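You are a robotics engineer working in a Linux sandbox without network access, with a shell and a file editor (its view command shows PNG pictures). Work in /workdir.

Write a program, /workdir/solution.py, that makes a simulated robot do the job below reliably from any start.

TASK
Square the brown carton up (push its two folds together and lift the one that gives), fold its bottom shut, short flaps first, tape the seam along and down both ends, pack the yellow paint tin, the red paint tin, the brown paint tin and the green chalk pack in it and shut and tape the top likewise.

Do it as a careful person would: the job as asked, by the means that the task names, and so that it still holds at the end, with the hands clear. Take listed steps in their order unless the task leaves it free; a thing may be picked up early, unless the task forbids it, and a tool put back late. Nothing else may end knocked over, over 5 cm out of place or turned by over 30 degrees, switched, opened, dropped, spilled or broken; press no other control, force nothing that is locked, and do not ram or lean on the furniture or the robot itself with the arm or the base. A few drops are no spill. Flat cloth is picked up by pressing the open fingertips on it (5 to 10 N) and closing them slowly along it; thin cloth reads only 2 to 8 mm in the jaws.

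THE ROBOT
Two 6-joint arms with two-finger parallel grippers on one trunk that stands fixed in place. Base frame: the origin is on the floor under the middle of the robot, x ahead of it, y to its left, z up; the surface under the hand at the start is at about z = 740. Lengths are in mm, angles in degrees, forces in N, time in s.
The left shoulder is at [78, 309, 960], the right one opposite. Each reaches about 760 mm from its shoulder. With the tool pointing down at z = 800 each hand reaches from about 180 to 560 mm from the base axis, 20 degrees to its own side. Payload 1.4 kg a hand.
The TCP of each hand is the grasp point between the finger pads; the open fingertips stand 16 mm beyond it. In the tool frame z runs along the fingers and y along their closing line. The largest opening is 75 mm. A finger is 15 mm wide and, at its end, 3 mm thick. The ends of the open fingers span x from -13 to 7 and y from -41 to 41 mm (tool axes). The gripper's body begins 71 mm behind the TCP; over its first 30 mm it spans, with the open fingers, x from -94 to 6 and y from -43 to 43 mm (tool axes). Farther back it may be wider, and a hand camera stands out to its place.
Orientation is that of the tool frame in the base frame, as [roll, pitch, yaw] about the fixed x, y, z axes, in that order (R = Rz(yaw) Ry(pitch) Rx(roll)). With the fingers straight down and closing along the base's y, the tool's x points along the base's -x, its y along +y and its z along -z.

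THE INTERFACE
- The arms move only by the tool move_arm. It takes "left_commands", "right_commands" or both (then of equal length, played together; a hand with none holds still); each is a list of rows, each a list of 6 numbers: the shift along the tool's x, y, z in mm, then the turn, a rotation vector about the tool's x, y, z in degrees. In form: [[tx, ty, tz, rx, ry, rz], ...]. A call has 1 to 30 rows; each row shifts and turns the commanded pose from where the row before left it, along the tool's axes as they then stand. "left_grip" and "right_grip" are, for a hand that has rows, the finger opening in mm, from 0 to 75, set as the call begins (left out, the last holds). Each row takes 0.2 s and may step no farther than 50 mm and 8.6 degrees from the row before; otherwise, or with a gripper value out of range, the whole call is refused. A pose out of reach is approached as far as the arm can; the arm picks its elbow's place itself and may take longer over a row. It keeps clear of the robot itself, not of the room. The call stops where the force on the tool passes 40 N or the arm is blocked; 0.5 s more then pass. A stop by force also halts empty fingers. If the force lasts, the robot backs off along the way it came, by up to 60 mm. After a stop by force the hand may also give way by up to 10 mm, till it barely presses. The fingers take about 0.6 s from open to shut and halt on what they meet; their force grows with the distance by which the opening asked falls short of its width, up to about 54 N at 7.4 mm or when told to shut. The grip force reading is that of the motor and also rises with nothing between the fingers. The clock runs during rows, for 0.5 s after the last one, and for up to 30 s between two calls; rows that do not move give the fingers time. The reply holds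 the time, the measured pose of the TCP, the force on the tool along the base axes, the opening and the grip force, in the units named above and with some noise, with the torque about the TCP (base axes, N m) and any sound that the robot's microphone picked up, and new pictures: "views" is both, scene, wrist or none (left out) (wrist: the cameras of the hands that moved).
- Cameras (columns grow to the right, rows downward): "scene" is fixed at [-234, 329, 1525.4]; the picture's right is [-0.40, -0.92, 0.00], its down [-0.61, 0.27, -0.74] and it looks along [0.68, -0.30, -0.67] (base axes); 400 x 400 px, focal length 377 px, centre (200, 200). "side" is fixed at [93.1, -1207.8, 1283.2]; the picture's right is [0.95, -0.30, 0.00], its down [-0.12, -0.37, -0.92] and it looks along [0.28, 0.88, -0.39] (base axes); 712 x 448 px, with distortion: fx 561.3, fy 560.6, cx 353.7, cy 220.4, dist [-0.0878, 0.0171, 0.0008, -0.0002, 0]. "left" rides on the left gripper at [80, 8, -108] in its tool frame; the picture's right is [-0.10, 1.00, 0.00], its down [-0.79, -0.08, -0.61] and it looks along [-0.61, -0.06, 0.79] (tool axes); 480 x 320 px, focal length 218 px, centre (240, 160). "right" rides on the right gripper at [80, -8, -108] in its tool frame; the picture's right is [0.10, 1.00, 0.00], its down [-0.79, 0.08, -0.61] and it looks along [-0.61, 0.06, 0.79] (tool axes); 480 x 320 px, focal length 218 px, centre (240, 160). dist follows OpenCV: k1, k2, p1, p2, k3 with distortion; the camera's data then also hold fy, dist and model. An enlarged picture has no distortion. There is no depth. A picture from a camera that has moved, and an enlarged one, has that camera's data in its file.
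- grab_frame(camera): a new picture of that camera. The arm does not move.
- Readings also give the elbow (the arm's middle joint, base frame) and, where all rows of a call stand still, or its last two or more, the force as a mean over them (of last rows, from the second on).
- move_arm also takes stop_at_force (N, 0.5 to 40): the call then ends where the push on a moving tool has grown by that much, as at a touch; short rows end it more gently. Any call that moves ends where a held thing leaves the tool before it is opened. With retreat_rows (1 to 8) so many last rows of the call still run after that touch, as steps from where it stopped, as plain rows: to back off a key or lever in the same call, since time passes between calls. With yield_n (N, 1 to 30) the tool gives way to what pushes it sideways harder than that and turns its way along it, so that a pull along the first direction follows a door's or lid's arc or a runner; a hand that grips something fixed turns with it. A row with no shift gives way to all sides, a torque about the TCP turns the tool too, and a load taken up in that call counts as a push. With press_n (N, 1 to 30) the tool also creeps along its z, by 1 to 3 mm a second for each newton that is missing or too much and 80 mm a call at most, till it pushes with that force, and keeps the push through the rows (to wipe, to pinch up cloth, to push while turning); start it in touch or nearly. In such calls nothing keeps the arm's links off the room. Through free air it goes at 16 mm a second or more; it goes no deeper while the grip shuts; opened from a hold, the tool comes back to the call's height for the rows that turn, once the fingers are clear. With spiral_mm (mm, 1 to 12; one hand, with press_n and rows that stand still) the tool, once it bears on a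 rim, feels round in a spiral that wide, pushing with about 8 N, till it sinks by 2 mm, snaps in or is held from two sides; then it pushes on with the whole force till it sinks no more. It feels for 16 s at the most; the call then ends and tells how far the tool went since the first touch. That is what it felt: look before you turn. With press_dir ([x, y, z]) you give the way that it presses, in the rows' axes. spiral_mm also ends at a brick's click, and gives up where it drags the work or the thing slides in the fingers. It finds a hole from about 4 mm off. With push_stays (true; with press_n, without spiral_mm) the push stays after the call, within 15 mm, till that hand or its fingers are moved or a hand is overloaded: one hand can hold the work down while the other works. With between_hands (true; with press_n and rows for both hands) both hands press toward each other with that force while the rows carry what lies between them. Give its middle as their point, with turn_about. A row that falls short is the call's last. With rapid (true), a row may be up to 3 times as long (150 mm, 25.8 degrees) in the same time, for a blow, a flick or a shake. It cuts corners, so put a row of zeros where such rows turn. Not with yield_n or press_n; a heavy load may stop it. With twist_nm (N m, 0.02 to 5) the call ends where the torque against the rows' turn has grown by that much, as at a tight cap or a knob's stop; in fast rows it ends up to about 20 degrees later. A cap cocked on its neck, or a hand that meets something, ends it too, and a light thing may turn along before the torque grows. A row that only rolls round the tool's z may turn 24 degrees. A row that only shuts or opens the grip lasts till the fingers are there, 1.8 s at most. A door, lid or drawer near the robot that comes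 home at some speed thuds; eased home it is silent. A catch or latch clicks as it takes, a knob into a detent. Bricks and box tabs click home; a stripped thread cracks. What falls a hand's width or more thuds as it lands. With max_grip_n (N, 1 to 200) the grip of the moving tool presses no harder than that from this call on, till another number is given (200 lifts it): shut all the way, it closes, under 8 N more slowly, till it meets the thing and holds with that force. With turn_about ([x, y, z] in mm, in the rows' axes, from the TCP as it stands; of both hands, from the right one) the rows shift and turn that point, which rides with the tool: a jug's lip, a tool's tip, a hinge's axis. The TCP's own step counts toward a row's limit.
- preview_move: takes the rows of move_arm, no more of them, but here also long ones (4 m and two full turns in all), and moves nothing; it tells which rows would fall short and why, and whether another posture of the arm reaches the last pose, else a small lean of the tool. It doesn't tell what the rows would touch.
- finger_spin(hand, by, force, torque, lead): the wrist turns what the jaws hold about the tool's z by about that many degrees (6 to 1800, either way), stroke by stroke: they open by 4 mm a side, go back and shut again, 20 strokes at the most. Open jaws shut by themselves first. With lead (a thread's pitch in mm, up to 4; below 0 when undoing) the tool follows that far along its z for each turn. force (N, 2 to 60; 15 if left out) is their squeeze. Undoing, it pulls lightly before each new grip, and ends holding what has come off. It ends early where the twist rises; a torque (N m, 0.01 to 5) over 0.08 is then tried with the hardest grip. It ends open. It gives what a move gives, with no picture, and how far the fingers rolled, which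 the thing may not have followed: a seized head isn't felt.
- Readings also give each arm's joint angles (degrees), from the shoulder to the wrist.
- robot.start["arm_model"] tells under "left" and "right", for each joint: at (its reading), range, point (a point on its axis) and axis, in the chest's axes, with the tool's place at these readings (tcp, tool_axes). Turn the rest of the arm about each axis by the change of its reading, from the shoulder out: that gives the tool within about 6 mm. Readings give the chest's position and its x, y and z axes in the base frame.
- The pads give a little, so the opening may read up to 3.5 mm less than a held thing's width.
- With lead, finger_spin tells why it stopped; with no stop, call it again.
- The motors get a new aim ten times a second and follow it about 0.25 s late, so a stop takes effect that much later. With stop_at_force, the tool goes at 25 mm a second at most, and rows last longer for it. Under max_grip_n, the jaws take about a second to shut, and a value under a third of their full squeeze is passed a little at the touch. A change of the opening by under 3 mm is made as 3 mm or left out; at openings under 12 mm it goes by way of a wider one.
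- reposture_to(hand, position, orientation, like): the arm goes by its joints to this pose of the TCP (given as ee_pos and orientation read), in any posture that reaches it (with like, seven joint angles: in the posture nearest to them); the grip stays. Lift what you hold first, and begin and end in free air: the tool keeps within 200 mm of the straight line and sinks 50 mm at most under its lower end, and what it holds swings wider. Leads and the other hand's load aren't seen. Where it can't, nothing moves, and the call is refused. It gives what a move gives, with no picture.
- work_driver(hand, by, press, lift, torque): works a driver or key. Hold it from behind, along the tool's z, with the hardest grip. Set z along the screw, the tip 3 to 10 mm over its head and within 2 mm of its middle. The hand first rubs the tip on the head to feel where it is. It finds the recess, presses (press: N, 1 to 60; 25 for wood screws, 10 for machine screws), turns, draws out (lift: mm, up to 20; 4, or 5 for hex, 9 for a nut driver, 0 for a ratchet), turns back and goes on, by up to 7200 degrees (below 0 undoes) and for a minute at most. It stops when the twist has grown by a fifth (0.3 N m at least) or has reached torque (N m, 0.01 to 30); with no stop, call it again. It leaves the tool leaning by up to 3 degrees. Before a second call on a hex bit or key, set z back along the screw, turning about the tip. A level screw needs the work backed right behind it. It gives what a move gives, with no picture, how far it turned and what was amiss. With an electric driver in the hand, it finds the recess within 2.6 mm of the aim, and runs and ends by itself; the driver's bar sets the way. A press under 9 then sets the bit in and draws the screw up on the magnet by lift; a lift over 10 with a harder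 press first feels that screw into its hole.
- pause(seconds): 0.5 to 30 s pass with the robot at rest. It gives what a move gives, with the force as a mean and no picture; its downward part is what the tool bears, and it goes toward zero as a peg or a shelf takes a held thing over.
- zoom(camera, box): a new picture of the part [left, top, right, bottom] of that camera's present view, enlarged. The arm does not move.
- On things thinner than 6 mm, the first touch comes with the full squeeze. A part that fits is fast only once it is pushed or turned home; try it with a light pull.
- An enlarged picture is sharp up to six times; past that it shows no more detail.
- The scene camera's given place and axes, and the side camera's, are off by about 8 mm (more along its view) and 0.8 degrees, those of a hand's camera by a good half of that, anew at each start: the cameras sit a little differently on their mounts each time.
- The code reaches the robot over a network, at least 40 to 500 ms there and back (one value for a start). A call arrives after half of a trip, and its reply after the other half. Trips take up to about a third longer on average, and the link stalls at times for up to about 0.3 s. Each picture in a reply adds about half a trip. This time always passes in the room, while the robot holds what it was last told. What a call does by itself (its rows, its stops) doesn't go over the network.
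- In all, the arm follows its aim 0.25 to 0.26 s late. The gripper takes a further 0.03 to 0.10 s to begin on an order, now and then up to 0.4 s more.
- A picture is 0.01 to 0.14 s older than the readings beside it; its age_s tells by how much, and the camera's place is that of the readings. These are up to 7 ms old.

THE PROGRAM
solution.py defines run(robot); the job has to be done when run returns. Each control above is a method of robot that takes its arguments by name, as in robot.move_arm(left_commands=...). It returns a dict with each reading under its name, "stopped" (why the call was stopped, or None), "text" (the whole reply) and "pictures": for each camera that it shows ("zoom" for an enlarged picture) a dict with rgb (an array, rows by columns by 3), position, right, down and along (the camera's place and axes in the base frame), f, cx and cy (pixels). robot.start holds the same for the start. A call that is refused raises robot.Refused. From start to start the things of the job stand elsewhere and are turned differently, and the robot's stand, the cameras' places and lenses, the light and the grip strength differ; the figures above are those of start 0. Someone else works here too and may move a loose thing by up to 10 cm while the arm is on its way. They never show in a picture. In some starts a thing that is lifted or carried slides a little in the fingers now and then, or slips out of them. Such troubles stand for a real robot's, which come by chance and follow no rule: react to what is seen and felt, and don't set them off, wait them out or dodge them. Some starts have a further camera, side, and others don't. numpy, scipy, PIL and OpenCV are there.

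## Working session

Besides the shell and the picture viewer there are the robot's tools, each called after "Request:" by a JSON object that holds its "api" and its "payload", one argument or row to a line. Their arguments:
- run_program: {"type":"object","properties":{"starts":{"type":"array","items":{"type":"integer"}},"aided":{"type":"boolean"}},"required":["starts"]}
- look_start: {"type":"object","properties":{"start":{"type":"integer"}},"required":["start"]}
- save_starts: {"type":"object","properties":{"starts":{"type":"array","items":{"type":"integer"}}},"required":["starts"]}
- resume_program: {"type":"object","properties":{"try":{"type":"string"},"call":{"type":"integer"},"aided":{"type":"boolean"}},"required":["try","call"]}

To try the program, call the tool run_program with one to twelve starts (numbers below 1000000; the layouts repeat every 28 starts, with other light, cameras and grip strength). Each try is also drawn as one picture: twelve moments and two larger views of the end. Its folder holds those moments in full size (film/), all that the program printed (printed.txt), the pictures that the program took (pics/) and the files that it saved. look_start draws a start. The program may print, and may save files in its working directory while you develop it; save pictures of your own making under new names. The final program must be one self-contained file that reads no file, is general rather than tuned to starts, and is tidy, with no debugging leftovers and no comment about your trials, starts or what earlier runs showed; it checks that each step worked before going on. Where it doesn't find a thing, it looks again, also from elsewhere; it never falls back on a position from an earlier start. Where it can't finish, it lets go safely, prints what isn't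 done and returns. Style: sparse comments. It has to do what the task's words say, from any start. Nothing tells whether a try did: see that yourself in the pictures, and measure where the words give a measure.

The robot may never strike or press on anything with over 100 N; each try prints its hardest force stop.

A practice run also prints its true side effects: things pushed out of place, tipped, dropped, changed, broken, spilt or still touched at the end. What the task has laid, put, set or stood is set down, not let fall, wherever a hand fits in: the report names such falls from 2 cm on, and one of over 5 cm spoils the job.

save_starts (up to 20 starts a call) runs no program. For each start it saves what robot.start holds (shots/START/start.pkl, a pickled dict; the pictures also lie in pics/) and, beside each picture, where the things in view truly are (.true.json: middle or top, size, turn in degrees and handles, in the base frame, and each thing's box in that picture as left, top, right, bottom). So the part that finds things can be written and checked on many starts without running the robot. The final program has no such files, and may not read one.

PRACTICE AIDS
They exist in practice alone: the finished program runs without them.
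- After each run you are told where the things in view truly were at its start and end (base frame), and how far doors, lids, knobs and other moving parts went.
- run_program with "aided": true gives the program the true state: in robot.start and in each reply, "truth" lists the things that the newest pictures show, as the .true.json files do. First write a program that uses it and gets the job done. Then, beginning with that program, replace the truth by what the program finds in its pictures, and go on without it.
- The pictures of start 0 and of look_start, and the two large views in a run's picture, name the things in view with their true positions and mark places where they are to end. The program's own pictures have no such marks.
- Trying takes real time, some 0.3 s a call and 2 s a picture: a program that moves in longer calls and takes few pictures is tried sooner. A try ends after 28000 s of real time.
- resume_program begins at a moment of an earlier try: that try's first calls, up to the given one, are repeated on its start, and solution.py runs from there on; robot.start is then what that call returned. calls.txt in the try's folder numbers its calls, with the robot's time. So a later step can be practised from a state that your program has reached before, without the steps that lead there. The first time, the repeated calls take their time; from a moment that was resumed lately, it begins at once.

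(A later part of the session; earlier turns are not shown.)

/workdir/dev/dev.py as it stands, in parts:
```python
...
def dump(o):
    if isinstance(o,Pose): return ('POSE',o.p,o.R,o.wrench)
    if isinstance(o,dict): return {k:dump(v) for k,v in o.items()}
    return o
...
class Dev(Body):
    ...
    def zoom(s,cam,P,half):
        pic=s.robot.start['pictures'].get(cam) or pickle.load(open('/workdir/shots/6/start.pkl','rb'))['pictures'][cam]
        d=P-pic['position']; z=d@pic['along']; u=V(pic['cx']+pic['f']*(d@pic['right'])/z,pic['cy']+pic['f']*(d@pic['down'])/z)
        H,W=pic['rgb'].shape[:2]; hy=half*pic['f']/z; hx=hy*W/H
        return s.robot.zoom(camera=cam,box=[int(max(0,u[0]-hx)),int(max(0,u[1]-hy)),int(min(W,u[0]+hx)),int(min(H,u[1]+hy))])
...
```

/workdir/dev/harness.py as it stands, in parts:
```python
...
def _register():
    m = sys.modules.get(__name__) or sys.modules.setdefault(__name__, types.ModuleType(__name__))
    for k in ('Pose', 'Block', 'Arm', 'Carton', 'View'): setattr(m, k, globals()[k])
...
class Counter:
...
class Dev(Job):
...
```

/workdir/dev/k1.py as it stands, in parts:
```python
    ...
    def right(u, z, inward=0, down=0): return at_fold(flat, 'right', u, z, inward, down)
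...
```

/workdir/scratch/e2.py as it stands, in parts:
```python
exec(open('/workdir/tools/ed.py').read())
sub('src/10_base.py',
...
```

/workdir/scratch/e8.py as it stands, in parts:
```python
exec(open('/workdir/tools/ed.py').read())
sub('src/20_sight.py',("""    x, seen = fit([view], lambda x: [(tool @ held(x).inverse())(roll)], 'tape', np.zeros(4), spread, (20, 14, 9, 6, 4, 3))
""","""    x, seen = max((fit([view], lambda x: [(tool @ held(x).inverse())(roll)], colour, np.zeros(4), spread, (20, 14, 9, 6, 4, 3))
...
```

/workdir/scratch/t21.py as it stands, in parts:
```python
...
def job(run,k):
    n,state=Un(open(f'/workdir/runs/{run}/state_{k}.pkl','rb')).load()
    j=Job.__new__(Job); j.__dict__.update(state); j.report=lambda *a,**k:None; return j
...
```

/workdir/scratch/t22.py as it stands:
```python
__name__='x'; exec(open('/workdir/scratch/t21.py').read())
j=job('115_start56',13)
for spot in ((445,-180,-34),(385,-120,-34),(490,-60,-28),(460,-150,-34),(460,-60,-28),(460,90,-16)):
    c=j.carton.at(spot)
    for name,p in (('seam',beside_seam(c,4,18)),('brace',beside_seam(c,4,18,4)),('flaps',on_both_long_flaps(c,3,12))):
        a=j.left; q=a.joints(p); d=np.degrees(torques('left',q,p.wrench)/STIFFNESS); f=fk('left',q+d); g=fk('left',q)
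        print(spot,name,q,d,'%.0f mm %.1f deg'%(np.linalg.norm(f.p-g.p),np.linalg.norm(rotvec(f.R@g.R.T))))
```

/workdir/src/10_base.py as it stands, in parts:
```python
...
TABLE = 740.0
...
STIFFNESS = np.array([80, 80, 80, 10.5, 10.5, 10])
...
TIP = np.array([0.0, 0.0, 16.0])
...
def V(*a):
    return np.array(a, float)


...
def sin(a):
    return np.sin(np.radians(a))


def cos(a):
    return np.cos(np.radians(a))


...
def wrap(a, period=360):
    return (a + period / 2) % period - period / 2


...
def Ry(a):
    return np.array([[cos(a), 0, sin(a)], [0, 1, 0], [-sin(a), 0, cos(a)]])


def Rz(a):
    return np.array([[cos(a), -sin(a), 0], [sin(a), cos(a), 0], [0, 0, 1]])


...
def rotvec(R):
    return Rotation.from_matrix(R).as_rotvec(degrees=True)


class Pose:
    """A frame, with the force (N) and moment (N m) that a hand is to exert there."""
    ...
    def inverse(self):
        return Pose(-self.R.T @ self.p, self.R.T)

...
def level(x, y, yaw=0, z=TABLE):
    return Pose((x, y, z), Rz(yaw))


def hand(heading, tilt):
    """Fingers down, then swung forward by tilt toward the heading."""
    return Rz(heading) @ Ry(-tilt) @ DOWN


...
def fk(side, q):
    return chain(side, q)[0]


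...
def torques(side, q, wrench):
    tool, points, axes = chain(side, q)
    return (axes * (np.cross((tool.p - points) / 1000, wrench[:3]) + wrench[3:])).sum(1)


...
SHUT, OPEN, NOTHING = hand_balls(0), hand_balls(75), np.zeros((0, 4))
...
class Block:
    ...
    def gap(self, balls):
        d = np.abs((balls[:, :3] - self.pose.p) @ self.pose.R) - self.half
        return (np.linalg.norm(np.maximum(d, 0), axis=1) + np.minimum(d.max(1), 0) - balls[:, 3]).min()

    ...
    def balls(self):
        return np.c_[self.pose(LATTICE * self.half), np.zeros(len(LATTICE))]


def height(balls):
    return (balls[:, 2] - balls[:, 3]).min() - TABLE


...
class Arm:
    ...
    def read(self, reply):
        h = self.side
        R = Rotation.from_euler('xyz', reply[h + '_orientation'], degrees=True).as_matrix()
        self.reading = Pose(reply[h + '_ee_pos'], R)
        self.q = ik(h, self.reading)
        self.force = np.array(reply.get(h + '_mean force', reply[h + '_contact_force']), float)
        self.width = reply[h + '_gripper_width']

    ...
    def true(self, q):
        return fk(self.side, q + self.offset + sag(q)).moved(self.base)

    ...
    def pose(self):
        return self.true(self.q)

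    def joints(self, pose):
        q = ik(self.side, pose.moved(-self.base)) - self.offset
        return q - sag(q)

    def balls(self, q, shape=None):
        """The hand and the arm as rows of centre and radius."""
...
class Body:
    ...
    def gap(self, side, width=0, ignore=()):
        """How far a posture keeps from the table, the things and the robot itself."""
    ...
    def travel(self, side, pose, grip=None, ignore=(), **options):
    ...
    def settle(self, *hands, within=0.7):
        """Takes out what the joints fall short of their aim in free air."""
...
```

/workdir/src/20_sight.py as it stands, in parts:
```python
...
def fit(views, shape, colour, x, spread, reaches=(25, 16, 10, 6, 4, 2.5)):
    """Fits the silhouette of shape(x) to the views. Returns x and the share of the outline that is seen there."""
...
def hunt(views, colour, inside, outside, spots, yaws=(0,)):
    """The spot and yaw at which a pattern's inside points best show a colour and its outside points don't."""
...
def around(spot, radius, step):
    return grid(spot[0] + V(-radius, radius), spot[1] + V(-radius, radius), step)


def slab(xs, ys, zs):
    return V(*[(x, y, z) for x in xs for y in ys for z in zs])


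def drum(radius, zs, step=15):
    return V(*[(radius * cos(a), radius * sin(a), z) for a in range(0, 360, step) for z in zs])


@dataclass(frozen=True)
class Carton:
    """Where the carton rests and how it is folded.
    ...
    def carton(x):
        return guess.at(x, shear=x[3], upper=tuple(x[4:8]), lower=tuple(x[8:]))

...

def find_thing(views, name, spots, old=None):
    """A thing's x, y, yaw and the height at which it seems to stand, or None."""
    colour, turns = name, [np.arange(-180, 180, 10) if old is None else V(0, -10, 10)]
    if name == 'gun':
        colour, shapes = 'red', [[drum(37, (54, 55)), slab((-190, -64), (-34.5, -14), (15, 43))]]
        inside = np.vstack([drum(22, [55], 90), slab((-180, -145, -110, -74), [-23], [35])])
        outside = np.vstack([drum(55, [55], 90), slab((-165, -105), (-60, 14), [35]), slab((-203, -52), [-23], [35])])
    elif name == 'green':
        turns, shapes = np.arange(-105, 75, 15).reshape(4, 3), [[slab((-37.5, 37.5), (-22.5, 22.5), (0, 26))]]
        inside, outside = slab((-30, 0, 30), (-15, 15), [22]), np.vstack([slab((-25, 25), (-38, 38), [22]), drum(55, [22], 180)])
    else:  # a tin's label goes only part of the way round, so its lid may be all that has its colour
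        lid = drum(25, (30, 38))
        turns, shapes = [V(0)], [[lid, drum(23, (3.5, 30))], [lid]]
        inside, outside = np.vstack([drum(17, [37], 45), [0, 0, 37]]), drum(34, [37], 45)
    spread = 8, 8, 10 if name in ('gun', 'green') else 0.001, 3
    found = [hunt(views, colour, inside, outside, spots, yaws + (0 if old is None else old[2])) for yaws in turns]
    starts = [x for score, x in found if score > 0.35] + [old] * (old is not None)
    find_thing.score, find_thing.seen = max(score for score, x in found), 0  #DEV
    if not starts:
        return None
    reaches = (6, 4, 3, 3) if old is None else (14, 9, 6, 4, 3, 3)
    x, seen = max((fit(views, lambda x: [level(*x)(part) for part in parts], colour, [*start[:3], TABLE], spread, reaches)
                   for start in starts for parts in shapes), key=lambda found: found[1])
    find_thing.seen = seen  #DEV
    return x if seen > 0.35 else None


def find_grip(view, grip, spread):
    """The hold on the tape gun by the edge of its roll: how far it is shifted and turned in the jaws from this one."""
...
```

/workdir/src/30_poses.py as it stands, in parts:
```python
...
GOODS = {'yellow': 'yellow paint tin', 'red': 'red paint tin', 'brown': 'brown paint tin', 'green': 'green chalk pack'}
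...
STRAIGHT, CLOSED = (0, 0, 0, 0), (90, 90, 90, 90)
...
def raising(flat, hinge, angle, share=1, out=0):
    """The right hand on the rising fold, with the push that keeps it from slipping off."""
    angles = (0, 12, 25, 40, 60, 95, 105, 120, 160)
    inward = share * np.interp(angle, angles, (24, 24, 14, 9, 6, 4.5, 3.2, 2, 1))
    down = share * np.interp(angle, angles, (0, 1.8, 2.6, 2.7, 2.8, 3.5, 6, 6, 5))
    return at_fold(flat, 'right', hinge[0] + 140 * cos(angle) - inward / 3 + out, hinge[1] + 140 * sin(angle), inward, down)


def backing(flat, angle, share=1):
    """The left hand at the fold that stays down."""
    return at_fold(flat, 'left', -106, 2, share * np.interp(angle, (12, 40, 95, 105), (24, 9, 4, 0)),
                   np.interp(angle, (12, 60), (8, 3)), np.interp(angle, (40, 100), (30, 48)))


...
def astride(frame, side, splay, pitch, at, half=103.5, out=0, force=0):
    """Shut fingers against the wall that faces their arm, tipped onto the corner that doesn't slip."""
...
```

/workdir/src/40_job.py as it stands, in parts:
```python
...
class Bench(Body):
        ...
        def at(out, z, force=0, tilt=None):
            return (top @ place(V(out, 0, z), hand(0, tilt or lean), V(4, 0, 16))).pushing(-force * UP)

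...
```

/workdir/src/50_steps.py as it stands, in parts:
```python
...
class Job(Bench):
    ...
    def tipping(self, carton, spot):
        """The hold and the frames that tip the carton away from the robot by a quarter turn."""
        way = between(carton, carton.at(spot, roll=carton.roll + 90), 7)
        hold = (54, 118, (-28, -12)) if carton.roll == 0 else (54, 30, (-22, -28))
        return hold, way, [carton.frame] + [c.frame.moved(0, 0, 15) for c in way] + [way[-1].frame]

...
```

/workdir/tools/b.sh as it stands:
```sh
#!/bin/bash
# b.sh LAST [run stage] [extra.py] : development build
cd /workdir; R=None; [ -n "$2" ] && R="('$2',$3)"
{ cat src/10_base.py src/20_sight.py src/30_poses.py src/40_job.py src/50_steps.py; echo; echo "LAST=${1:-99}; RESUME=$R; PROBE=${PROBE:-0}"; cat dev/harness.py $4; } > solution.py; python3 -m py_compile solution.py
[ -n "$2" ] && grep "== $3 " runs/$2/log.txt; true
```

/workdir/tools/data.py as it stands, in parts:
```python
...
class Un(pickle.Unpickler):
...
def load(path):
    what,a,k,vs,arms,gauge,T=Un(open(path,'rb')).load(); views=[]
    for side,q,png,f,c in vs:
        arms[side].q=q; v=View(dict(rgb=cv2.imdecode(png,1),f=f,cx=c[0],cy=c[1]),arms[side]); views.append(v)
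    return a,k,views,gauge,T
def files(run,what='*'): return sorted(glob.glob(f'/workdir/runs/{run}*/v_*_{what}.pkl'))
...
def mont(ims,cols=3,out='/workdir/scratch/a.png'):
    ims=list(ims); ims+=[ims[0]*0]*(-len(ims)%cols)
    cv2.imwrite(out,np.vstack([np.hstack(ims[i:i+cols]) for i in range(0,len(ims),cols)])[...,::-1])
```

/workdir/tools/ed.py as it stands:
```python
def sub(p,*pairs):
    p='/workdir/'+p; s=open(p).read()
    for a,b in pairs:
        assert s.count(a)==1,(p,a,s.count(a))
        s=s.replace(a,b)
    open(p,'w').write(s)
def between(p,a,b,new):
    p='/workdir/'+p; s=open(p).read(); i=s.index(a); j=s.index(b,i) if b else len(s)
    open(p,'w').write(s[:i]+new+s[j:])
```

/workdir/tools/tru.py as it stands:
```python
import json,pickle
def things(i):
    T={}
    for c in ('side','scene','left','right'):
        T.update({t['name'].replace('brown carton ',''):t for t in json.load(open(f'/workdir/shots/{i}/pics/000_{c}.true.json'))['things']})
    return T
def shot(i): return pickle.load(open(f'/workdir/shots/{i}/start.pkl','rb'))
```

```bash
cd /workdir; cat > scratch/t25.py <<'E'
exec(open('/workdir/tools/data.py').read())
last=None
for f in files('115_start56'):
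    what,a,k,vs,arms,gauge,T=Un(open(f,'rb')).load()
    t=T.get('yellow paint tin')
    if t and t['centre']!=last: last=t['centre']; print(f[-20:],gauge(V(*t['centre'])),t['yaw'],t.get('tilt'))
    if int(f.split('v_')[1][:4])>770: break
__name__='x'; exec(open('/workdir/scratch/t21.py').read())
j=job('115_start56',7)
print(j.spots)
c=j.carton.at((413,60,-91.6),roll=90,upper=CLOSED,lower=STRAIGHT,shear=88)
hold,way,frames=j.tipping(c,(415,60,-90))
for fr,out in ((frames[0],25),(frames[0],0),(frames[2],0),(frames[4],0),(frames[-1],25)):
    p=astride(fr,'left',*hold,out=out); q=j.left.joints(p); b=j.left.balls(q,SHUT)
    g=[j.blocks['yellow'].gap(b[i:i+1]) for i in range(len(b))]; i=np.argmin(g)
    print(p(TIP),q,'gap',min(g),i,b[i],'low',height(b), b[np.argmin(b[:,2]-b[:,3])])
E
python3 scratch/t25.py
```

```text
v_0039_calibrate.pkl [362.4  24.5 759. ] 62.0 0
t56/v_0138_close.pkl [318.2 340.5 759. ] 49.0 0
rt56/v_0728_look.pkl [273.8 355.3 765. ] 116.0 88
{'leaflet': array([ 657., -191.,  -72.]), 'gun': array([ 397.1, -587.1,   45.6,  741.3]), 'yellow': array([320.7, 340.7, -12.8, 740.5]), 'red': array([424.4, 342.6,  18.7, 740. ]), 'brown': array([481.5, 280.2,  26.8, 739.9]), 'green': array([519. , 342.6, 125.4, 738.3])}
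[387.3 191.  832.8] [ -8.8  28.3 157.9 -73.7  26.8   0.1] gap 12.042681129447729 29 [280.9 291.7 782.5  20. ] low 22.519156965755315 [280.9 291.7 782.5  20. ]
[386.6 166.  832.8] [ -2.9  30.1 159.1 -81.3  32.2   5.3] gap 36.54493491614721 29 [280.1 266.5 782.5  20. ] low 22.5345587840701 [280.1 266.5 782.5  20. ]
[392.5 165.8 865.3] [ -2.2  11.6 149.3 -37.   33.6   4.1] gap 68.69197849655535 29 [276.2 265.9 845.7  20. ] low 85.69574198917701 [276.2 265.9 845.7  20. ]
[408.4 165.3 877.1] [ -1.3  19.2 120.9  13.6  36.    4.1] gap 132.72834588494518 29 [296.3 264.2 920.9  20. ] low 134.97951416257433 [409.6 170.6 881.    6. ]
[434.3 190.2 823.3] [-4.  60.4 70.1 70.3 39.1  1.4] gap 124.94754976136772 17 [457.6 279.1 856.3  20. ] low 70.21305077567968 [511.5 284.2 830.2  20. ]
```

```bash
cd /workdir; cat >> scratch/t25.py <<'E'
p=astride(frames[0],'left',*hold,out=25); q=j.left.joints(p); d=V(0.5,-0.2,-2.1,-7.4,-0.6,2.6)
tool=j.left.true(q+d); print(tool(TIP))
for a in range(0,360,30):
    pt=V(318.2+25*cos(a),340.5+25*sin(a),778)
    A=np.array([torques('left',q+d,np.r_[f,np.cross((pt-tool.p)/1000,f)]) for f in np.eye(3)]).T
    tau=np.radians(d)*STIFFNESS; w=1/np.radians(V(0.5,0.55,0.5,0.3,0.3,0.3))/STIFFNESS
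    f,res=np.linalg.lstsq(A*w[:,None],tau*w,rcond=None)[:2]
    print(a,tool.inverse()(pt),f,res)
b=j.left.balls(q+d,SHUT); g=[j.blocks['yellow'].gap(b[i:i+1]) for i in range(len(b))]; print(np.array(g))
E
python3 scratch/t25.py | tail -16; sed -n 1,3p runs/115_start56/film/*.json 2>/dev/null | head -5; python3 - <<'E'
import json,glob
print(glob.glob('/workdir/runs/115_start56/pics/*')[:3], len(glob.glob('/workdir/runs/115_start56/pics/*')))
E
```

```text
[434.3 190.2 823.3] [-4.  60.4 70.1 70.3 39.1  1.4] gap 124.94754976136772 17 [457.6 279.1 856.3  20. ] low 70.21305077567968 [511.5 284.2 830.2  20. ]
[408.9 190.2 856.9]
0 [  85.5   57.9 -133.9] [-4.4 -3.4 21.3] [49.3]
30 [  85.8   62.3 -146.1] [-4.  -5.3 21.4] [48.2]
60 [  88.1   60.4 -158.6] [-2.3 -7.1 20.8] [45.]
90 [  92.    52.7 -168.3] [ 0.2 -8.3 19.4] [40.5]
120 [  96.3   41.2 -172.3] [ 2.8 -9.2 17.2] [35.3]
150 [ 100.    29.  -169.8] [  5.3 -10.5  14. ] [30.2]
180 [ 101.9   19.4 -161.3] [  6.4 -10.9  12.1] [27.3]
210 [ 101.7   15.  -149.2] [  6.2 -10.   12.1] [25.4]
240 [  99.3   16.9 -136.6] [ 5.4 -9.2 12.3] [23.4]
270 [  95.5   24.7 -127. ] [ 3.2 -6.7 14.3] [28.7]
300 [  91.1   36.2 -122.9] [-0.4 -3.4 17.8] [39.7]
330 [  87.5   48.3 -125.4] [-3.2 -2.4 20.3] [47.1]
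[150.9 140.  127.5 113.6 140.6 164.  183.6  99.5 151.9 141.5 130.1 118.1 142.5 165.7 185.1 110.2 106.   91.7 131.9 120.3 159.  149.3 107.8 110.  113.8  90.3  71.8  53.7  36.5   8.8 151.6 178.4 183.8
 129.3 189.2 247.1 305.1 363.1 335.2 300.9 269.2]
['/workdir/runs/115_start56/pics/213_right.png', '/workdir/runs/115_start56/pics/784_left.json', '/workdir/runs/115_start56/pics/1108_right.json'] 416
```

View /workdir/start0/pics/000_side.png

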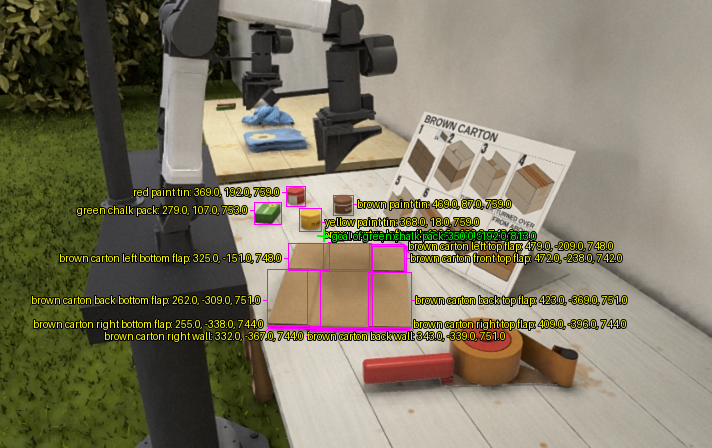

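```bash
cd /workdir; cat > scratch/x_cam.py <<'E'
def run(robot):
    _register(); job = Dev(Counter(robot)); out = []
    import builtins; globals()['print'] = lambda *a, **k: None
    for R in (hand(0, 10), hand(0, 10) @ Rz(90), hand(0, 10) @ Rz(-80), hand(0, 60)):
        job.travel('right', Pose((330, -400, 1020), R), 75, rest=2); job.settle('right')
        r = robot.grab_frame(camera='side')['pictures']['side']
        c = job.right.pose(30, 0, -110) - np.array(r['position']); x, y, z = (c @ np.array(r[k]) for k in ('right', 'down', 'along'))
        u, v = r['cx'] + r['f'] * x / z, r['cy'] + r['f'] * y / z
        pic = robot.zoom(camera='side', box=[int(u - 90), max(0, int(v - 90)), int(u + 90), max(0, int(v - 90)) + 180])['pictures']['zoom']
        out.append((pic, job.right.pose.p, job.right.pose.R, job.right.q))
    pickle.dump(out, open('cam.pkl', 'wb'))
E
tools/b.sh 99 "" "" scratch/x_cam.py
```

```text
(no output)
```

Request:
{"api": "run_program", "payload": {
  "starts": [0]
}}

```text
start 0: the program ran to its end; ended at 33 s after 32 calls; force stops 0; side effects: none; picture: runs/116_start0/film.png
truly, at the start (base frame, mm): yellow paint tin middle [368.0, 18.0, 759.0], turned 62.0 degrees; brown carton inside top [350.0, -192.0, 813.0], turned -110.0 degrees; red paint tin middle [369.0, 192.0, 759.0], turned 145.0 degrees; brown paint tin middle [469.0, 87.0, 759.0], turned 75.0 degrees; green chalk pack middle [279.0, 107.0, 753.0], turned -117.0 degrees; brown carton back wall middle [343.0, -339.0, 751.0], turned to 178.0 degrees (shut 90.0, open 0.0); brown carton back bottom flap middle [262.0, -309.0, 751.0], turned to 0.0 degrees (shut 90.0, open 0.0); brown carton left wall middle [402.0, -180.0, 748.0], turned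 to 2.0 degrees (shut 90.0, open 0.0); brown carton front bottom flap middle [311.0, -178.0, 742.0], turned to 0.0 degrees (shut 90.0, open 0.0); brown carton left bottom flap middle [325.0, -151.0, 748.0], turned to 0.0 degrees (shut 90.0, open 0.0); brown carton right wall middle [332.0, -367.0, 744.0], turned to 2.0 degrees (shut 90.0, open 0.0); brown carton right bottom flap middle [255.0, -338.0, 744.0], turned to -0.0 degrees (shut 90.0, open 0.0); brown carton back top flap middle [423.0, -369.0, 751.0], turned to 0.0 degrees (shut 90.0, open 0.0); brown carton front top flap middle [472.0, -238.0, 742.0], turned to 0.0 degrees (shut 90.0, open 0.0); brown carton left top flap middle [479.0, -209.0, 748.0], turned to 0.0 degrees (shut 90.0, open 0.0); brown carton right top flap middle [409.0, -396.0, 744.0], turned to -0.0 degrees (shut 90.0, open 0.0)
truly, at the end (base frame, mm): yellow paint tin middle [368.0, 18.0, 759.0], turned 62.0 degrees; brown carton inside top [350.0, -192.0, 813.0], turned -110.0 degrees; red paint tin middle [369.0, 192.0, 759.0], turned 145.0 degrees; brown paint tin middle [469.0, 87.0, 759.0], turned 75.0 degrees; green chalk pack middle [279.0, 107.0, 753.0], turned -117.0 degrees; brown carton back wall middle [343.0, -339.0, 751.0], turned to 178.0 degrees (shut 90.0, open 0.0); brown carton right wall middle [332.0, -367.0, 744.0], turned to 2.0 degrees (shut 90.0, open 0.0); brown carton right top flap middle [409.0, -396.0, 744.0], turned to -0.0 degrees (shut 90.0, open 0.0); brown carton back top flap middle [423.0, -369.0, 751.0], turned to 0.0 degrees (shut 90.0, open 0.0); brown carton right bottom flap middle [255.0, -338.0, 744.0], turned to -0.0 degrees (shut 90.0, open 0.0); brown carton back bottom flap middle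 [262.0, -309.0, 751.0], turned to 0.0 degrees (shut 90.0, open 0.0); red tape gun middle [455.0, -594.0, 769.0], turned -11.0 degrees; brown carton front top flap middle [472.0, -238.0, 742.0], turned to 0.0 degrees (shut 90.0, open 0.0); brown carton front bottom flap middle [311.0, -178.0, 742.0], turned to 0.0 degrees (shut 90.0, open 0.0); brown carton left wall middle [402.0, -180.0, 748.0], turned to 2.0 degrees (shut 90.0, open 0.0); brown carton left top flap middle [479.0, -209.0, 748.0], turned to 0.0 degrees (shut 90.0, open 0.0)
truly, parts that move: brown carton back wall turns from 90 (shut) to 0 (open) degrees: 178 at the start, 178 to 178 on the way, 178 at the end; brown carton back bottom flap turns from 90 (shut) to 0 (open) degrees: 0 at the start, 0 to 0 on the way, 0 at the end; brown carton left wall turns from 90 (shut) to 0 (open) degrees: 2 at the start, 2 to 2 on the way, 2 at the end; brown carton front bottom flap turns from 90 (shut) to 0 (open) degrees: 0 at the start, 0 to 0 on the way, 0 at the end; brown carton left bottom flap turns from 90 (shut) to 0 (open) degrees: 0 at the start, 0 to 0 on the way, 0 at the end; brown carton right wall turns from 90 (shut) to 0 (open) degrees: 2 at the start, 2 to 2 on the way, 2 at the end; brown carton right bottom flap turns from 90 (shut) to 0 (open) degrees: -0 at the start, -0 to -0 on the way, -0 at the end; brown carton back top flap turns from 90 (shut) to 0 (open) degrees: 0 at the start, 0 to 0 on the way, 0 at the end
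```

```bash
cd /workdir; cat > scratch/t26.py <<'E'
exec(open('/workdir/tools/data.py').read())
ims=[]
for pic,p,R,q in pickle.load(open('/workdir/runs/116_start0/cam.pkl','rb')):
    im=np.ascontiguousarray(pic['rgb']); tool=Pose(p,R); cam=Pose(pic['position'],np.c_[pic['right'],pic['down'],pic['along']])
    im=np.uint8(255*(im/255.)**0.6)
    for b in OPEN:
        c=cam.inverse()(tool(b[:3])); cv2.circle(im,(int(pic['cx']+pic['f']*c[0]/c[2]),int(pic['cy']+pic['f']*c[1]/c[2])),int(pic['f']*b[3]/c[2]),(255,0,0),1)
    print(im.shape, pic['f']/c[2]); ims.append(cv2.resize(im,(600,600)))
mont(ims,2)
E
python3 scratch/t26.py
```

```text
(449, 712, 3) 1.6900401911391543
(449, 712, 3) 1.5101325419099758
(449, 712, 3) 1.8315682992075115
(449, 712, 3) 1.6306009350046118
```

View /workdir/scratch/a.png

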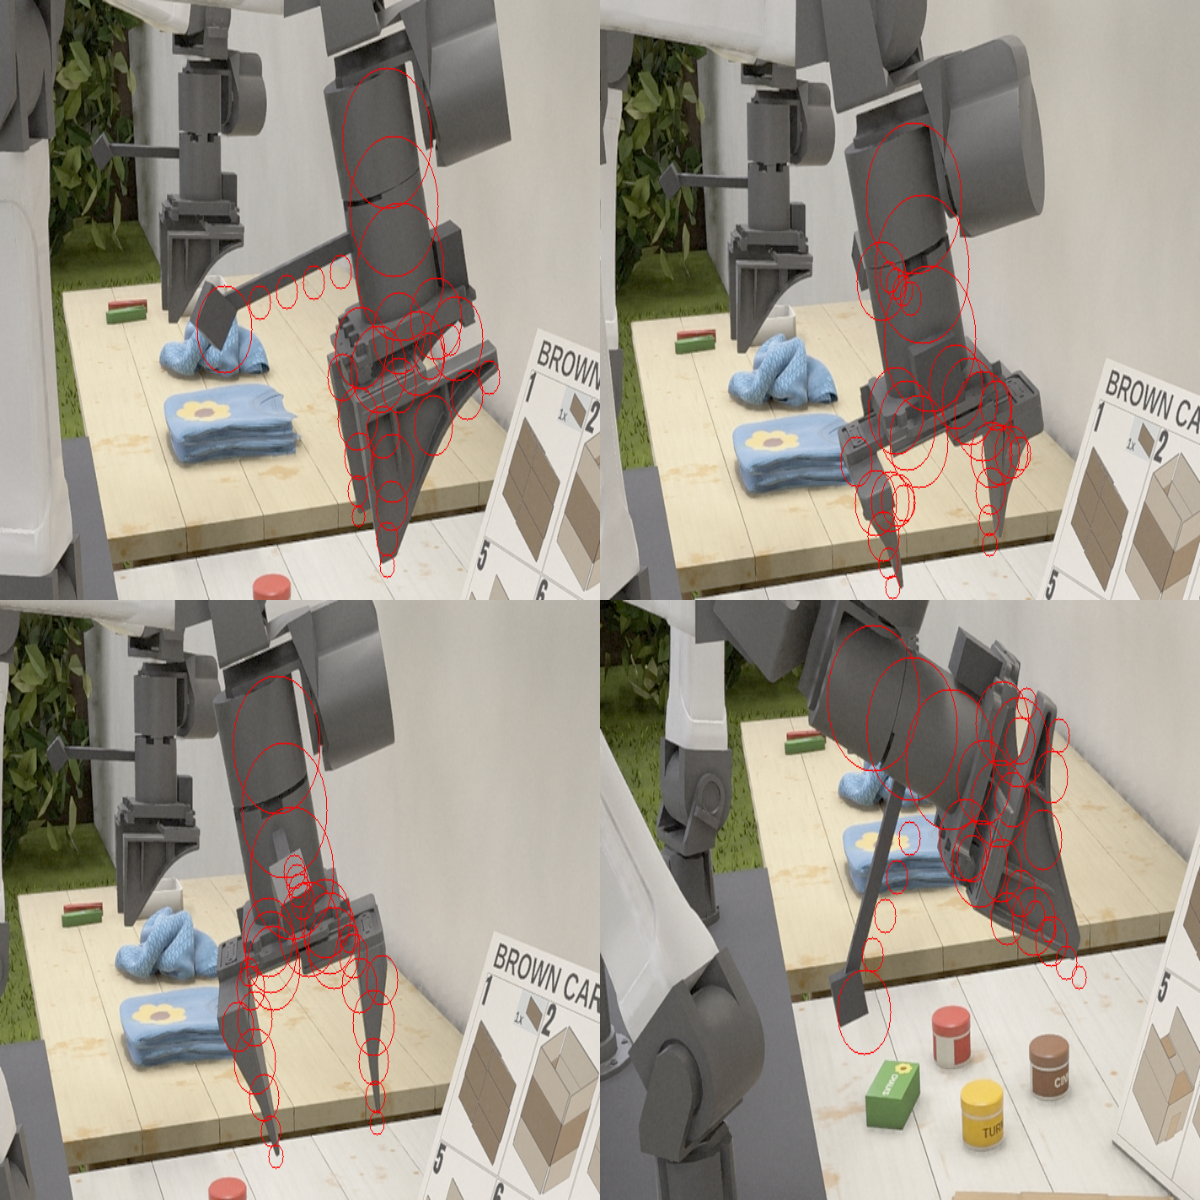

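```bash
cd /workdir; cat >> scratch/t22.py <<'E'
for spot in ((440,-120,-90),(500,-60,-90),(380,-180,-78),(530,-120,-90)):
    f=Carton(*spot)
    for side,p in (('left',backing(f,5)),('right',raising(f,(82,5),5))):
        a=j.arms[side]; q=a.joints(p); d=np.degrees(torques(side,q,p.wrench)/STIFFNESS); g,h=fk(side,q+d),fk(side,q)
        print(spot,side,q,d,'%.0f mm %.1f deg'%(np.linalg.norm(h.p-g.p),np.linalg.norm(rotvec(h.R@g.R.T))))
E
python3 scratch/t22.py; cat tools/mock.py | head -80
```

```text
(445, -180, -34) seam [34.5 67.6 41.6 36.6 48.  39.7] [ 0.   7.4  4.2  7.7 11.6 -3.6] 136 mm 20.9 deg
(445, -180, -34) brace [34.5 67.6 41.6 36.6 48.  39.7] [ 0.4  7.7  4.8 11.6  9.8 -3.9] 146 mm 24.0 deg
(445, -180, -34) flaps [ 59.1  37.8  87.2  10.4 106.7  19.1] [ 0.   4.7  3.3  9.6 -1.8 -0.1] 102 mm 17.7 deg
(385, -120, -34) seam [32.4 45.3 84.2 18.1 47.  37.2] [ 0.   6.3  3.8  7.  11.9 -3.6] 113 mm 19.3 deg
(385, -120, -34) brace [32.4 45.3 84.2 18.1 47.  37.2] [ 0.4  6.6  4.7 10.9 10.3 -3.8] 125 mm 22.4 deg
(385, -120, -34) flaps [ 62.1  22.  112.4   1.8 108.5  21.5] [ 0.   4.   3.1  9.4 -2.  -0.1] 90 mm 16.6 deg
(490, -60, -28) seam [21.  57.9 59.8 34.8 44.7 30.2] [ 0.   6.7  3.8  5.1 12.6 -3.6] 117 mm 18.6 deg
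(490, -60, -28) brace [21.  57.9 59.8 34.8 44.7 30.2] [ 0.2  7.   4.5  9.  11.5 -3.8] 127 mm 21.6 deg
(490, -60, -28) flaps [ 46.7  25.7 107.2   1.3 102.6  14. ] [ 0.   4.2  3.2  9.9 -1.3 -0.1] 96 mm 17.3 deg
(460, -150, -34) seam [31.  67.6 41.1 40.  46.4 35.5] [ 0.   7.2  4.1  6.5 12.1 -3.6] 130 mm 20.0 deg
(460, -150, -34) brace [31.  67.6 41.1 40.  46.4 35.5] [ 0.3  7.5  4.7 10.4 10.6 -3.8] 139 mm 23.0 deg
(460, -150, -34) flaps [ 55.5  34.3  93.2   7.1 104.4  16.2] [ 0.   4.5  3.3  9.8 -1.5 -0.1] 101 mm 17.7 deg
(460, -60, -28) seam [22.2 50.4 74.1 26.8 45.2 31.8] [ 0.   6.4  3.8  5.5 12.5 -3.6] 112 mm 18.5 deg
(460, -60, -28) brace [22.2 50.4 74.1 26.8 45.2 31.8] [ 0.3  6.7  4.5  9.5 11.2 -3.8] 123 mm 21.6 deg
(460, -60, -28) flaps [ 49.9  22.  112.7   0.1 104.6  16.6] [ 0.   4.   3.1  9.8 -1.6 -0.1] 92 mm 17.0 deg
(460, 90, -16) seam [ 3.4 37.1 97.8 23.4 42.9 22.5] [ 0.   5.2  3.2  2.9 13.3 -3.6] 88 mm 16.2 deg
(460, 90, -16) brace [ 3.4 37.1 97.8 23.4 42.9 22.5] [ 0.1  5.5  4.1  6.9 12.6 -3.8] 100 mm 19.1 deg
(460, 90, -16) flaps [ 36.3   4.8 135.3  -5.5 103.6  15.3] [ 0.   3.2  3.   9.8 -1.5 -0.1] 83 mm 16.1 deg
(440, -120, -90) left [21.5 51.1 89.  23.3 62.9 24.1] [  6.6   1.1  -1.1  -9.9 -13.2   4.2] 91 mm 17.6 deg
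(440, -120, -90) right [ -7.7  52.4  82.8  52.3  60.7 -11.7] [  6.5   0.7   0.9   3.7 -20.7   5. ] 102 mm 21.4 deg
(500, -60, -90) left [12.3 60.5 69.6 38.3 61.4 13.7] [  7.7   1.8   0.1  -6.4 -15.1   4.3] 102 mm 17.5 deg
(500, -60, -90) right [ 0.  64.1 59.4 59.5 60.5 -2.7] [  7.6   0.2   0.1  -0.2 -20.5   5.1] 114 mm 20.7 deg
(380, -180, -78) left [ 36.4  37.8 117.8  -3.7  71.   52.2] [  3.6  -0.4  -4.  -17.9  -6.2   4. ] 110 mm 22.4 deg
(380, -180, -78) right [-13.9  54.5  79.3  63.6  63.6 -32.1] [  5.8   1.7   2.7  12.5 -19.2   5. ] 109 mm 25.8 deg
(530, -120, -90) left [18.1 72.  46.2 46.9 62.2 20.3] [  8.2   1.8  -0.1  -8.6 -14.    4.3] 111 mm 17.6 deg
(530, -120, -90) right [ -6.5  80.3  26.6  79.8  60.6 -10.3] [  8.1   0.6   0.6   3.1 -20.7   5.1] 122 mm 21.2 deg
import sys,pickle,time,traceback; sys.path.insert(0,'/workdir/tools')
from tru import shot
exec(compile(''.join(open(f'/workdir/src/{f}.py').read() for f in ('10_base','20_sight','30_poses','40_job','50_steps')),'all.py','exec'))
np.set_printoptions(precision=0,suppress=True,linewidth=200)
L=pickle.load(open('/workdir/scratch/layouts.pkl','rb'))
NEAR=[170,230,240,385,230,220,230,200,240,220,320,240,220,190,310,320,330,175,200,330,215,335,250,300,290,235,235,285]
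SHOW=sys.argv[1].split(',')
class R:
    n=0; start=shot(0); Refused=KeyError
class M(Job):
    def report(s,w,*a,**k):
        if SHOW==['low'] and (w=='station' and a[2]<4 and a[3]>a[2]-2.5 or w=='drag' and a[-1].min()<3 or w=='slide' and a[-1]<4 or w=='rake'): print('  ',s.now,w,*[round(float(x),1) if isinstance(x,(float,np.floating)) else x for x in a])
        if w in SHOW or SHOW==['all'] and w not in('roll','pinch','packed','short','hinge','inhand','inside'): print('  ',w,*[round(float(x),1) if isinstance(x,(float,np.floating)) else x for x in a])
    def send(s,commands,rest=0,**o):
        s.robot.n+=1
        for h in commands:
            a=s.arms[h]; a.q=a.q_aim; a.width=o.get(h+'_grip',a.width); w=a.__dict__.pop('worst',(99,))
            if w[0]<-0.5: print('   LIMIT',s.now,h,V(*w))
            if a.width==0 and s.want: a.width=s.want
            own=a.balls(a.q)
            for n,b in s.blocks.items():
                if n not in('carton',s.target) and b.gap(own)<0: print('   HIT',s.now,h,n,round(b.gap(own)))
        g=gap_between(*[a.balls(a.q) for a in s.arms.values()])
        if g<0: print('   NEAR',s.now,round(g))
    want=0; target=None
    def lift(s,side,name,grip):
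        s.want=20 if name=='gun' else SIZES[name][1]; r=super().lift(side,name,grip); s.want=0; return r
    def pick(s,side,name,choose): s.target=name; return super().pick(side,name,choose)
    def put(s,side,spot): s.report('put',s.grips[side][0],spot); super().put(side,spot)
    def rake(s,name): s.report('rake',name); super().rake(name)
    def snap(s,side):
        v=View.__new__(View); v.arm=s.arms[side]; v.q=v.arm.q; return v
    def check_pinch(s,side): pass
    def push_folds(s,flat): s.expected=[sheared(flat,85)]
    def glances(s): return []
    def calibrate(s,*a): pass
    def survey(s):
        l=s.l; s.blocks.pop('unseen'); s.note_carton(Carton(*l['flat'])); e=s.edge
        s.table=np.float32([[e,-800],[e,430],[e+700,430],[e+700,-800]])[:,None]
        for n in ('leaflet','gun',*GOODS): s.note(n,l[n])
    def locate(s,name,views=()): pass
    def shows_inside(s,name): s.travel('left', in_slot(s.carton, name, 16, 225), 75); return True
    def still_there(s,side,name): return True
    def look(s):
        g=(s.expected+[s.carton])[0]; s.blocks['carton']=g.block; s.rest(); s.views=[]
        for side,k in SIDE.items():
            if not s.view(side,g.block.pose.p,-45*k): print('   NO VIEW',side,g)
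            s.rest(side)
        s.note_carton(g); return g
    def crease_short_flap(s,*a): pass
def tape_shown(views,rim): return [1+(unit(rim.inverse()(v.camera().p)-V(103,0,-20))[0]) for v in views]
def find_grip(v,g,s): return g
Roller.roll=lambda s,d,f,lean=None,left=None:(setattr(s,'heard','rip') or s.bench.move(left,s.pose(d,gun_lean(d) if lean is None else lean,f)),0)[1]
for i in map(int,sys.argv[3:]):
    j=M(R()); j.l=L[i]; j.edge=NEAR[i]; t=time.time(); print('start',i)
    for k,(name,step) in enumerate(j.steps()[:int(sys.argv[2])]):
        j.now=k
        try: step()
        except Trouble as e: print('   TROUBLE',k,e); break
    print('  calls',j.robot.n,'cpu',round(time.time()-t))
```

```bash
cd /workdir; cp -r src scratch/src_115; cat > scratch/e1.py <<'E'
exec(open('/workdir/tools/ed.py').read())
between('src/20_sight.py','def find_thing(','def find_grip(','''def find_thing(views, name, spots, old=None, fallen=False):
    """A thing's x, y, yaw and the height at which it seems to stand, and the share of its outline that is seen there."""
    colour, turns = name, [np.arange(-180, 180, 10) if old is None else V(0, -10, 10)]
    if name == 'gun':
        colour, shapes = 'red', [[drum(37, (54, 55)), slab((-190, -64), (-34.5, -14), (15, 43))]]
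        inside = np.vstack([drum(22, [55], 90), slab((-180, -145, -110, -74), [-23], [35])])
        outside = np.vstack([drum(55, [55], 90), slab((-165, -105), (-60, 14), [35]), slab((-203, -52), [-23], [35])])
    elif name == 'green':
        turns, shapes = np.arange(-105, 75, 15).reshape(4, 3), [[slab((-37.5, 37.5), (-22.5, 22.5), (0, 26))]]
        inside, outside = slab((-30, 0, 30), (-15, 15), [22]), np.vstack([slab((-25, 25), (-38, 38), [22]), drum(55, [22], 180)])
    elif fallen:
        turns, shapes = np.arange(0, 360, 15).reshape(12, 2), [[ON_SIDE(LID), ON_SIDE(LABEL)], [ON_SIDE(LID)]]
        inside, outside = slab([15], (-12, 0, 12), [44]), drum(44, [25], 45)
    else:  # a tin's label goes only part of the way round, so its lid may be all that has its colour
        turns, shapes = [V(0)], [[LID, LABEL], [LID]]
        inside, outside = np.vstack([drum(17, [37], 45), [0, 0, 37]]), drum(34, [37], 45)
    spread = 8, 8, 10 if fallen or name in ('gun', 'green') else 0.001, 3
    found = [hunt(views, colour, inside, outside, spots, yaws + (0 if old is None else old[2])) for yaws in turns]
    starts = [x for score, x in found if score > 0.35] + [old] * (old is not None)
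    reaches = (6, 4, 3, 3) if old is None else (14, 9, 6, 4, 3, 3)
    return max((fit(views, lambda x: [level(*x)(part) for part in parts], colour, [*start[:3], TABLE], spread, reaches)
                for start in starts for parts in shapes), key=lambda found: found[1], default=(None, 0))


''')
sub('src/20_sight.py',('''@dataclass(frozen=True)
class Carton''','''LID, LABEL, ON_SIDE = drum(25, (30, 38)), drum(23, (3.5, 30)), Pose((-19, 0, 25), Ry(90))


@dataclass(frozen=True)
class Carton'''))
E
python3 scratch/e1.py; cat > scratch/t27.py <<'E'
exec(open('/workdir/tools/data.py').read())
fs=files('115_start62','close')+files('115_start56','close') if sys.argv[1]=='l' else files('11[35]_','close')[::int(sys.argv[2])]
n=0
for f in fs:
    a,k,views,gauge,T=load(f)
    if a[0] in('gun','green'): continue
    t=T[GOODS[a[0]]]; lying=t.get('tilt',0)>45
    if lying!=(sys.argv[1]=='l'): continue
    n+=1
    if lying and n%3: continue
    old=a[1]; t0=time.time(); u=find_thing(views,a[0],around(old,20,5),old); l=find_thing(views,a[0],around(old,20,5),old,True)
    c=gauge(V(*t['centre']))
    if lying or u[1]<0.7 or l[1]>u[1]-0.1: print(f[-27:-10],a[0],'up %.2f lying %.2f'%(u[1],l[1]),l[0][:2]-c[:2],'yaw %.0f'%wrap(l[0][2]),t['yaw'],'z %.0f'%(l[0][3]-740),'%.1fs'%(time.time()-t0))
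print(n)
E
python3 scratch/t27.py l; python3 scratch/t27.py u 3
```

```text
15_start62/v_0096 yellow up 0.41 lying 0.63 [-9.2  3. ] yaw -42 24.0 z 1 0.3s
15_start62/v_0121 yellow up 0.35 lying 0.78 [ 15.2 -17.1] yaw 134 -126.0 z 1 0.3s
15_start62/v_0139 yellow up 0.35 lying 0.65 [-0.2  3.9] yaw -79 -137.0 z 0 0.3s
15_start62/v_0678 yellow up 0.39 lying 0.88 [ 14.3 -21.8] yaw 129 -139.0 z 1 0.3s
15_start62/v_0693 yellow up 0.37 lying 0.71 [ 11.6 -23.6] yaw 125 -140.0 z -0 0.3s
15_start62/v_0722 yellow up 0.44 lying 0.95 [-0.1 -1. ] yaw -94 178.0 z -2 0.3s
15_start62/v_0736 yellow up 0.37 lying 0.93 [-5.6 13.2] yaw -96 176.0 z 0 0.3s
15_start62/v_0776 yellow up 0.41 lying 0.97 [-0.2 -0.2] yaw -96 174.0 z -2 0.3s
15_start62/v_0794 yellow up 0.37 lying 0.93 [-9.3 -3.6] yaw 83 174.0 z 1 0.3s
15_start62/v_0821 yellow up 0.50 lying 0.97 [-0.2 -0.1] yaw -100 172.0 z -2 0.3s
15_start62/v_0839 yellow up 0.42 lying 0.89 [-1.1  1. ] yaw -98 171.0 z -2 0.3s
15_start62/v_0876 yellow up 0.43 lying 0.97 [-0.9  1.3] yaw -99 169.0 z -1 0.3s
15_start62/v_0893 yellow up 0.37 lying 0.80 [-28.3 -22.1] yaw 74 169.0 z -0 0.3s
15_start62/v_0923 yellow up 0.42 lying 1.00 [-0.1  0.2] yaw -104 167.0 z -2 0.3s
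15_start62/v_0941 yellow up 0.38 lying 0.79 [-2.7  2.4] yaw -97 167.0 z -1 0.3s
15_start62/v_0981 yellow up 0.41 lying 0.97 [-1.7  2. ] yaw -105 166.0 z -1 0.3s
15_start62/v_0990 yellow up 0.43 lying 0.68 [-23.5   9.3] yaw -110 166.0 z 0 0.3s
15_start62/v_1010 yellow up 0.35 lying 0.79 [-20.1   8.7] yaw -112 164.0 z 0 0.3s
15_start62/v_1034 yellow up 0.38 lying 1.00 [-7.4 -1. ] yaw 73 163.0 z 1 0.3s
15_start56/v_0771 yellow up 0.52 lying 0.84 [-0.7  2.1] yaw -151 116.0 z 3 0.3s
15_start56/v_0789 yellow up 0.44 lying 1.00 [0.3 0.4] yaw -130 140.0 z 1 0.3s
15_start56/v_0818 yellow up 0.44 lying 1.00 [0.1 1.6] yaw -126 140.0 z 0 0.3s
15_start56/v_0827 yellow up 0.42 lying 1.00 [ 0.7 -0.7] yaw -129 140.0 z 0 0.3s
15_start56/v_0865 yellow up 0.46 lying 0.93 [0.  0.1] yaw -131 139.0 z 0 0.3s
15_start56/v_0883 yellow up 0.43 lying 1.03 [1.1 0.4] yaw -129 141.0 z 1 0.3s
15_start56/v_0912 yellow up 0.42 lying 0.96 [-0.5  0.8] yaw -129 141.0 z 1 0.3s
15_start56/v_0929 yellow up 0.46 lying 0.66 [-13.  -14.5] yaw 45 140.0 z 1 0.3s
15_start56/v_0953 yellow up 0.46 lying 0.86 [-1.1  0.6] yaw 177 89.0 z 4 0.3s
84
13_start28/v_0116 yellow up 0.89 lying 0.95 [ 10.3 -10.3] yaw 131 62.0 z 4 0.3s
13_start28/v_0138 brown up 0.92 lying 0.97 [10.5 -8.6] yaw 143 75.0 z 4 0.3s
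13_start30/v_0066 brown up 0.87 lying 0.92 [13.9 -6.9] yaw 148 -132.0 z 4 0.3s
13_start32/v_0110 yellow up 0.97 lying 0.89 [-6.2  4.8] yaw -13 -136.0 z -0 0.3s
13_start33/v_0084 yellow up 0.92 lying 0.94 [16.4 -5.8] yaw 159 -86.0 z 3 0.3s
13_start36/v_0145 yellow up 0.98 lying 0.97 [-13.7   4.1] yaw -13 14.0 z 3 0.3s
13_start36/v_0163 red up 0.00 lying 0.00 [ 54.5 -75.1] yaw 0 -95.0 z 0 0.0s
13_start38/v_0092 brown up 0.90 lying 0.97 [-9.3 11.4] yaw -45 -165.0 z 2 0.3s
13_start38/v_0170 yellow up 0.82 lying 0.75 [-12.    1.4] yaw -18 115.0 z 1 0.3s
13_start48/v_0111 brown up 0.88 lying 1.00 [-16.5   0.5] yaw -3 -100.0 z 1 0.3s
13_start48/v_0164 yellow up 0.94 lying 0.94 [-14.7   2.3] yaw -6 -16.0 z 1 0.3s
13_start63/v_0146 yellow up 0.76 lying 0.74 [  6.6 -10. ] yaw 128 114.0 z 2 0.3s
13_start69/v_0111 yellow up 0.00 lying 0.00 [ 62.7 -28.1] yaw -0 51.0 z 0 0.0s
13_start69/v_0139 yellow up 0.88 lying 0.78 [-7.5 -9.5] yaw 31 106.0 z 1 0.3s
13_start73/v_0171 brown up 0.95 lying 0.97 [-13.5  -0.3] yaw -5 17.0 z -0 0.3s
13_start87/v_0091 yellow up 1.00 lying 0.93 [-8.7  5.2] yaw -12 -108.0 z -3 0.3s
15_start57/v_0064 yellow up 0.66 lying 0.72 [ 14.4 -11.4] yaw 143 -167.0 z 1 0.3s
15_start60/v_0133 brown up 0.88 lying 0.86 [-2.   9.7] yaw -60 -26.0 z 1 0.3s
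15_start60/v_0157 red up 0.81 lying 0.78 [-12.4   4.7] yaw -10 138.0 z 0 0.3s
15_start61/v_0066 brown up 0.00 lying 0.33 [-15.6  61.7] yaw -122 -149.0 z -1 0.1s
15_start61/v_0091 brown up 0.86 lying 0.82 [-8.2  4.8] yaw -12 -86.0 z 0 0.3s
15_start62/v_0067 yellow up 0.78 lying 0.78 [-10.4   2.7] yaw -12 2.0 z -0 0.3s
15_start64/v_0087 brown up 0.96 lying 0.86 [ 12.1 -11.4] yaw 138 -45.0 z 2 0.3s
15_start66/v_0137 yellow up 0.96 lying 0.94 [-8.9  1.2] yaw -10 115.0 z -1 0.3s
15_start67/v_0116 yellow up 0.95 lying 0.97 [-9.5  9.9] yaw -38 102.0 z -0 0.3s
15_start68/v_0073 brown up 0.92 lying 0.97 [13.4 -7.8] yaw 140 -118.0 z 3 0.3s
15_start68/v_0098 yellow up 0.94 lying 0.90 [12.6 -7.3] yaw 149 -58.0 z 3 0.3s
15_start68/v_0120 red up 0.97 lying 0.93 [12.  -5.1] yaw 151 -122.0 z -0 0.3s
15_start87/v_0094 yellow up 1.00 lying 1.00 [19.3 -0. ] yaw 167 -108.0 z -2 0.3s
15_start87/v_0732 brown up 0.56 lying 0.52 [21.3 16.4] yaw -140 -136.0 z -0 0.3s
123
```

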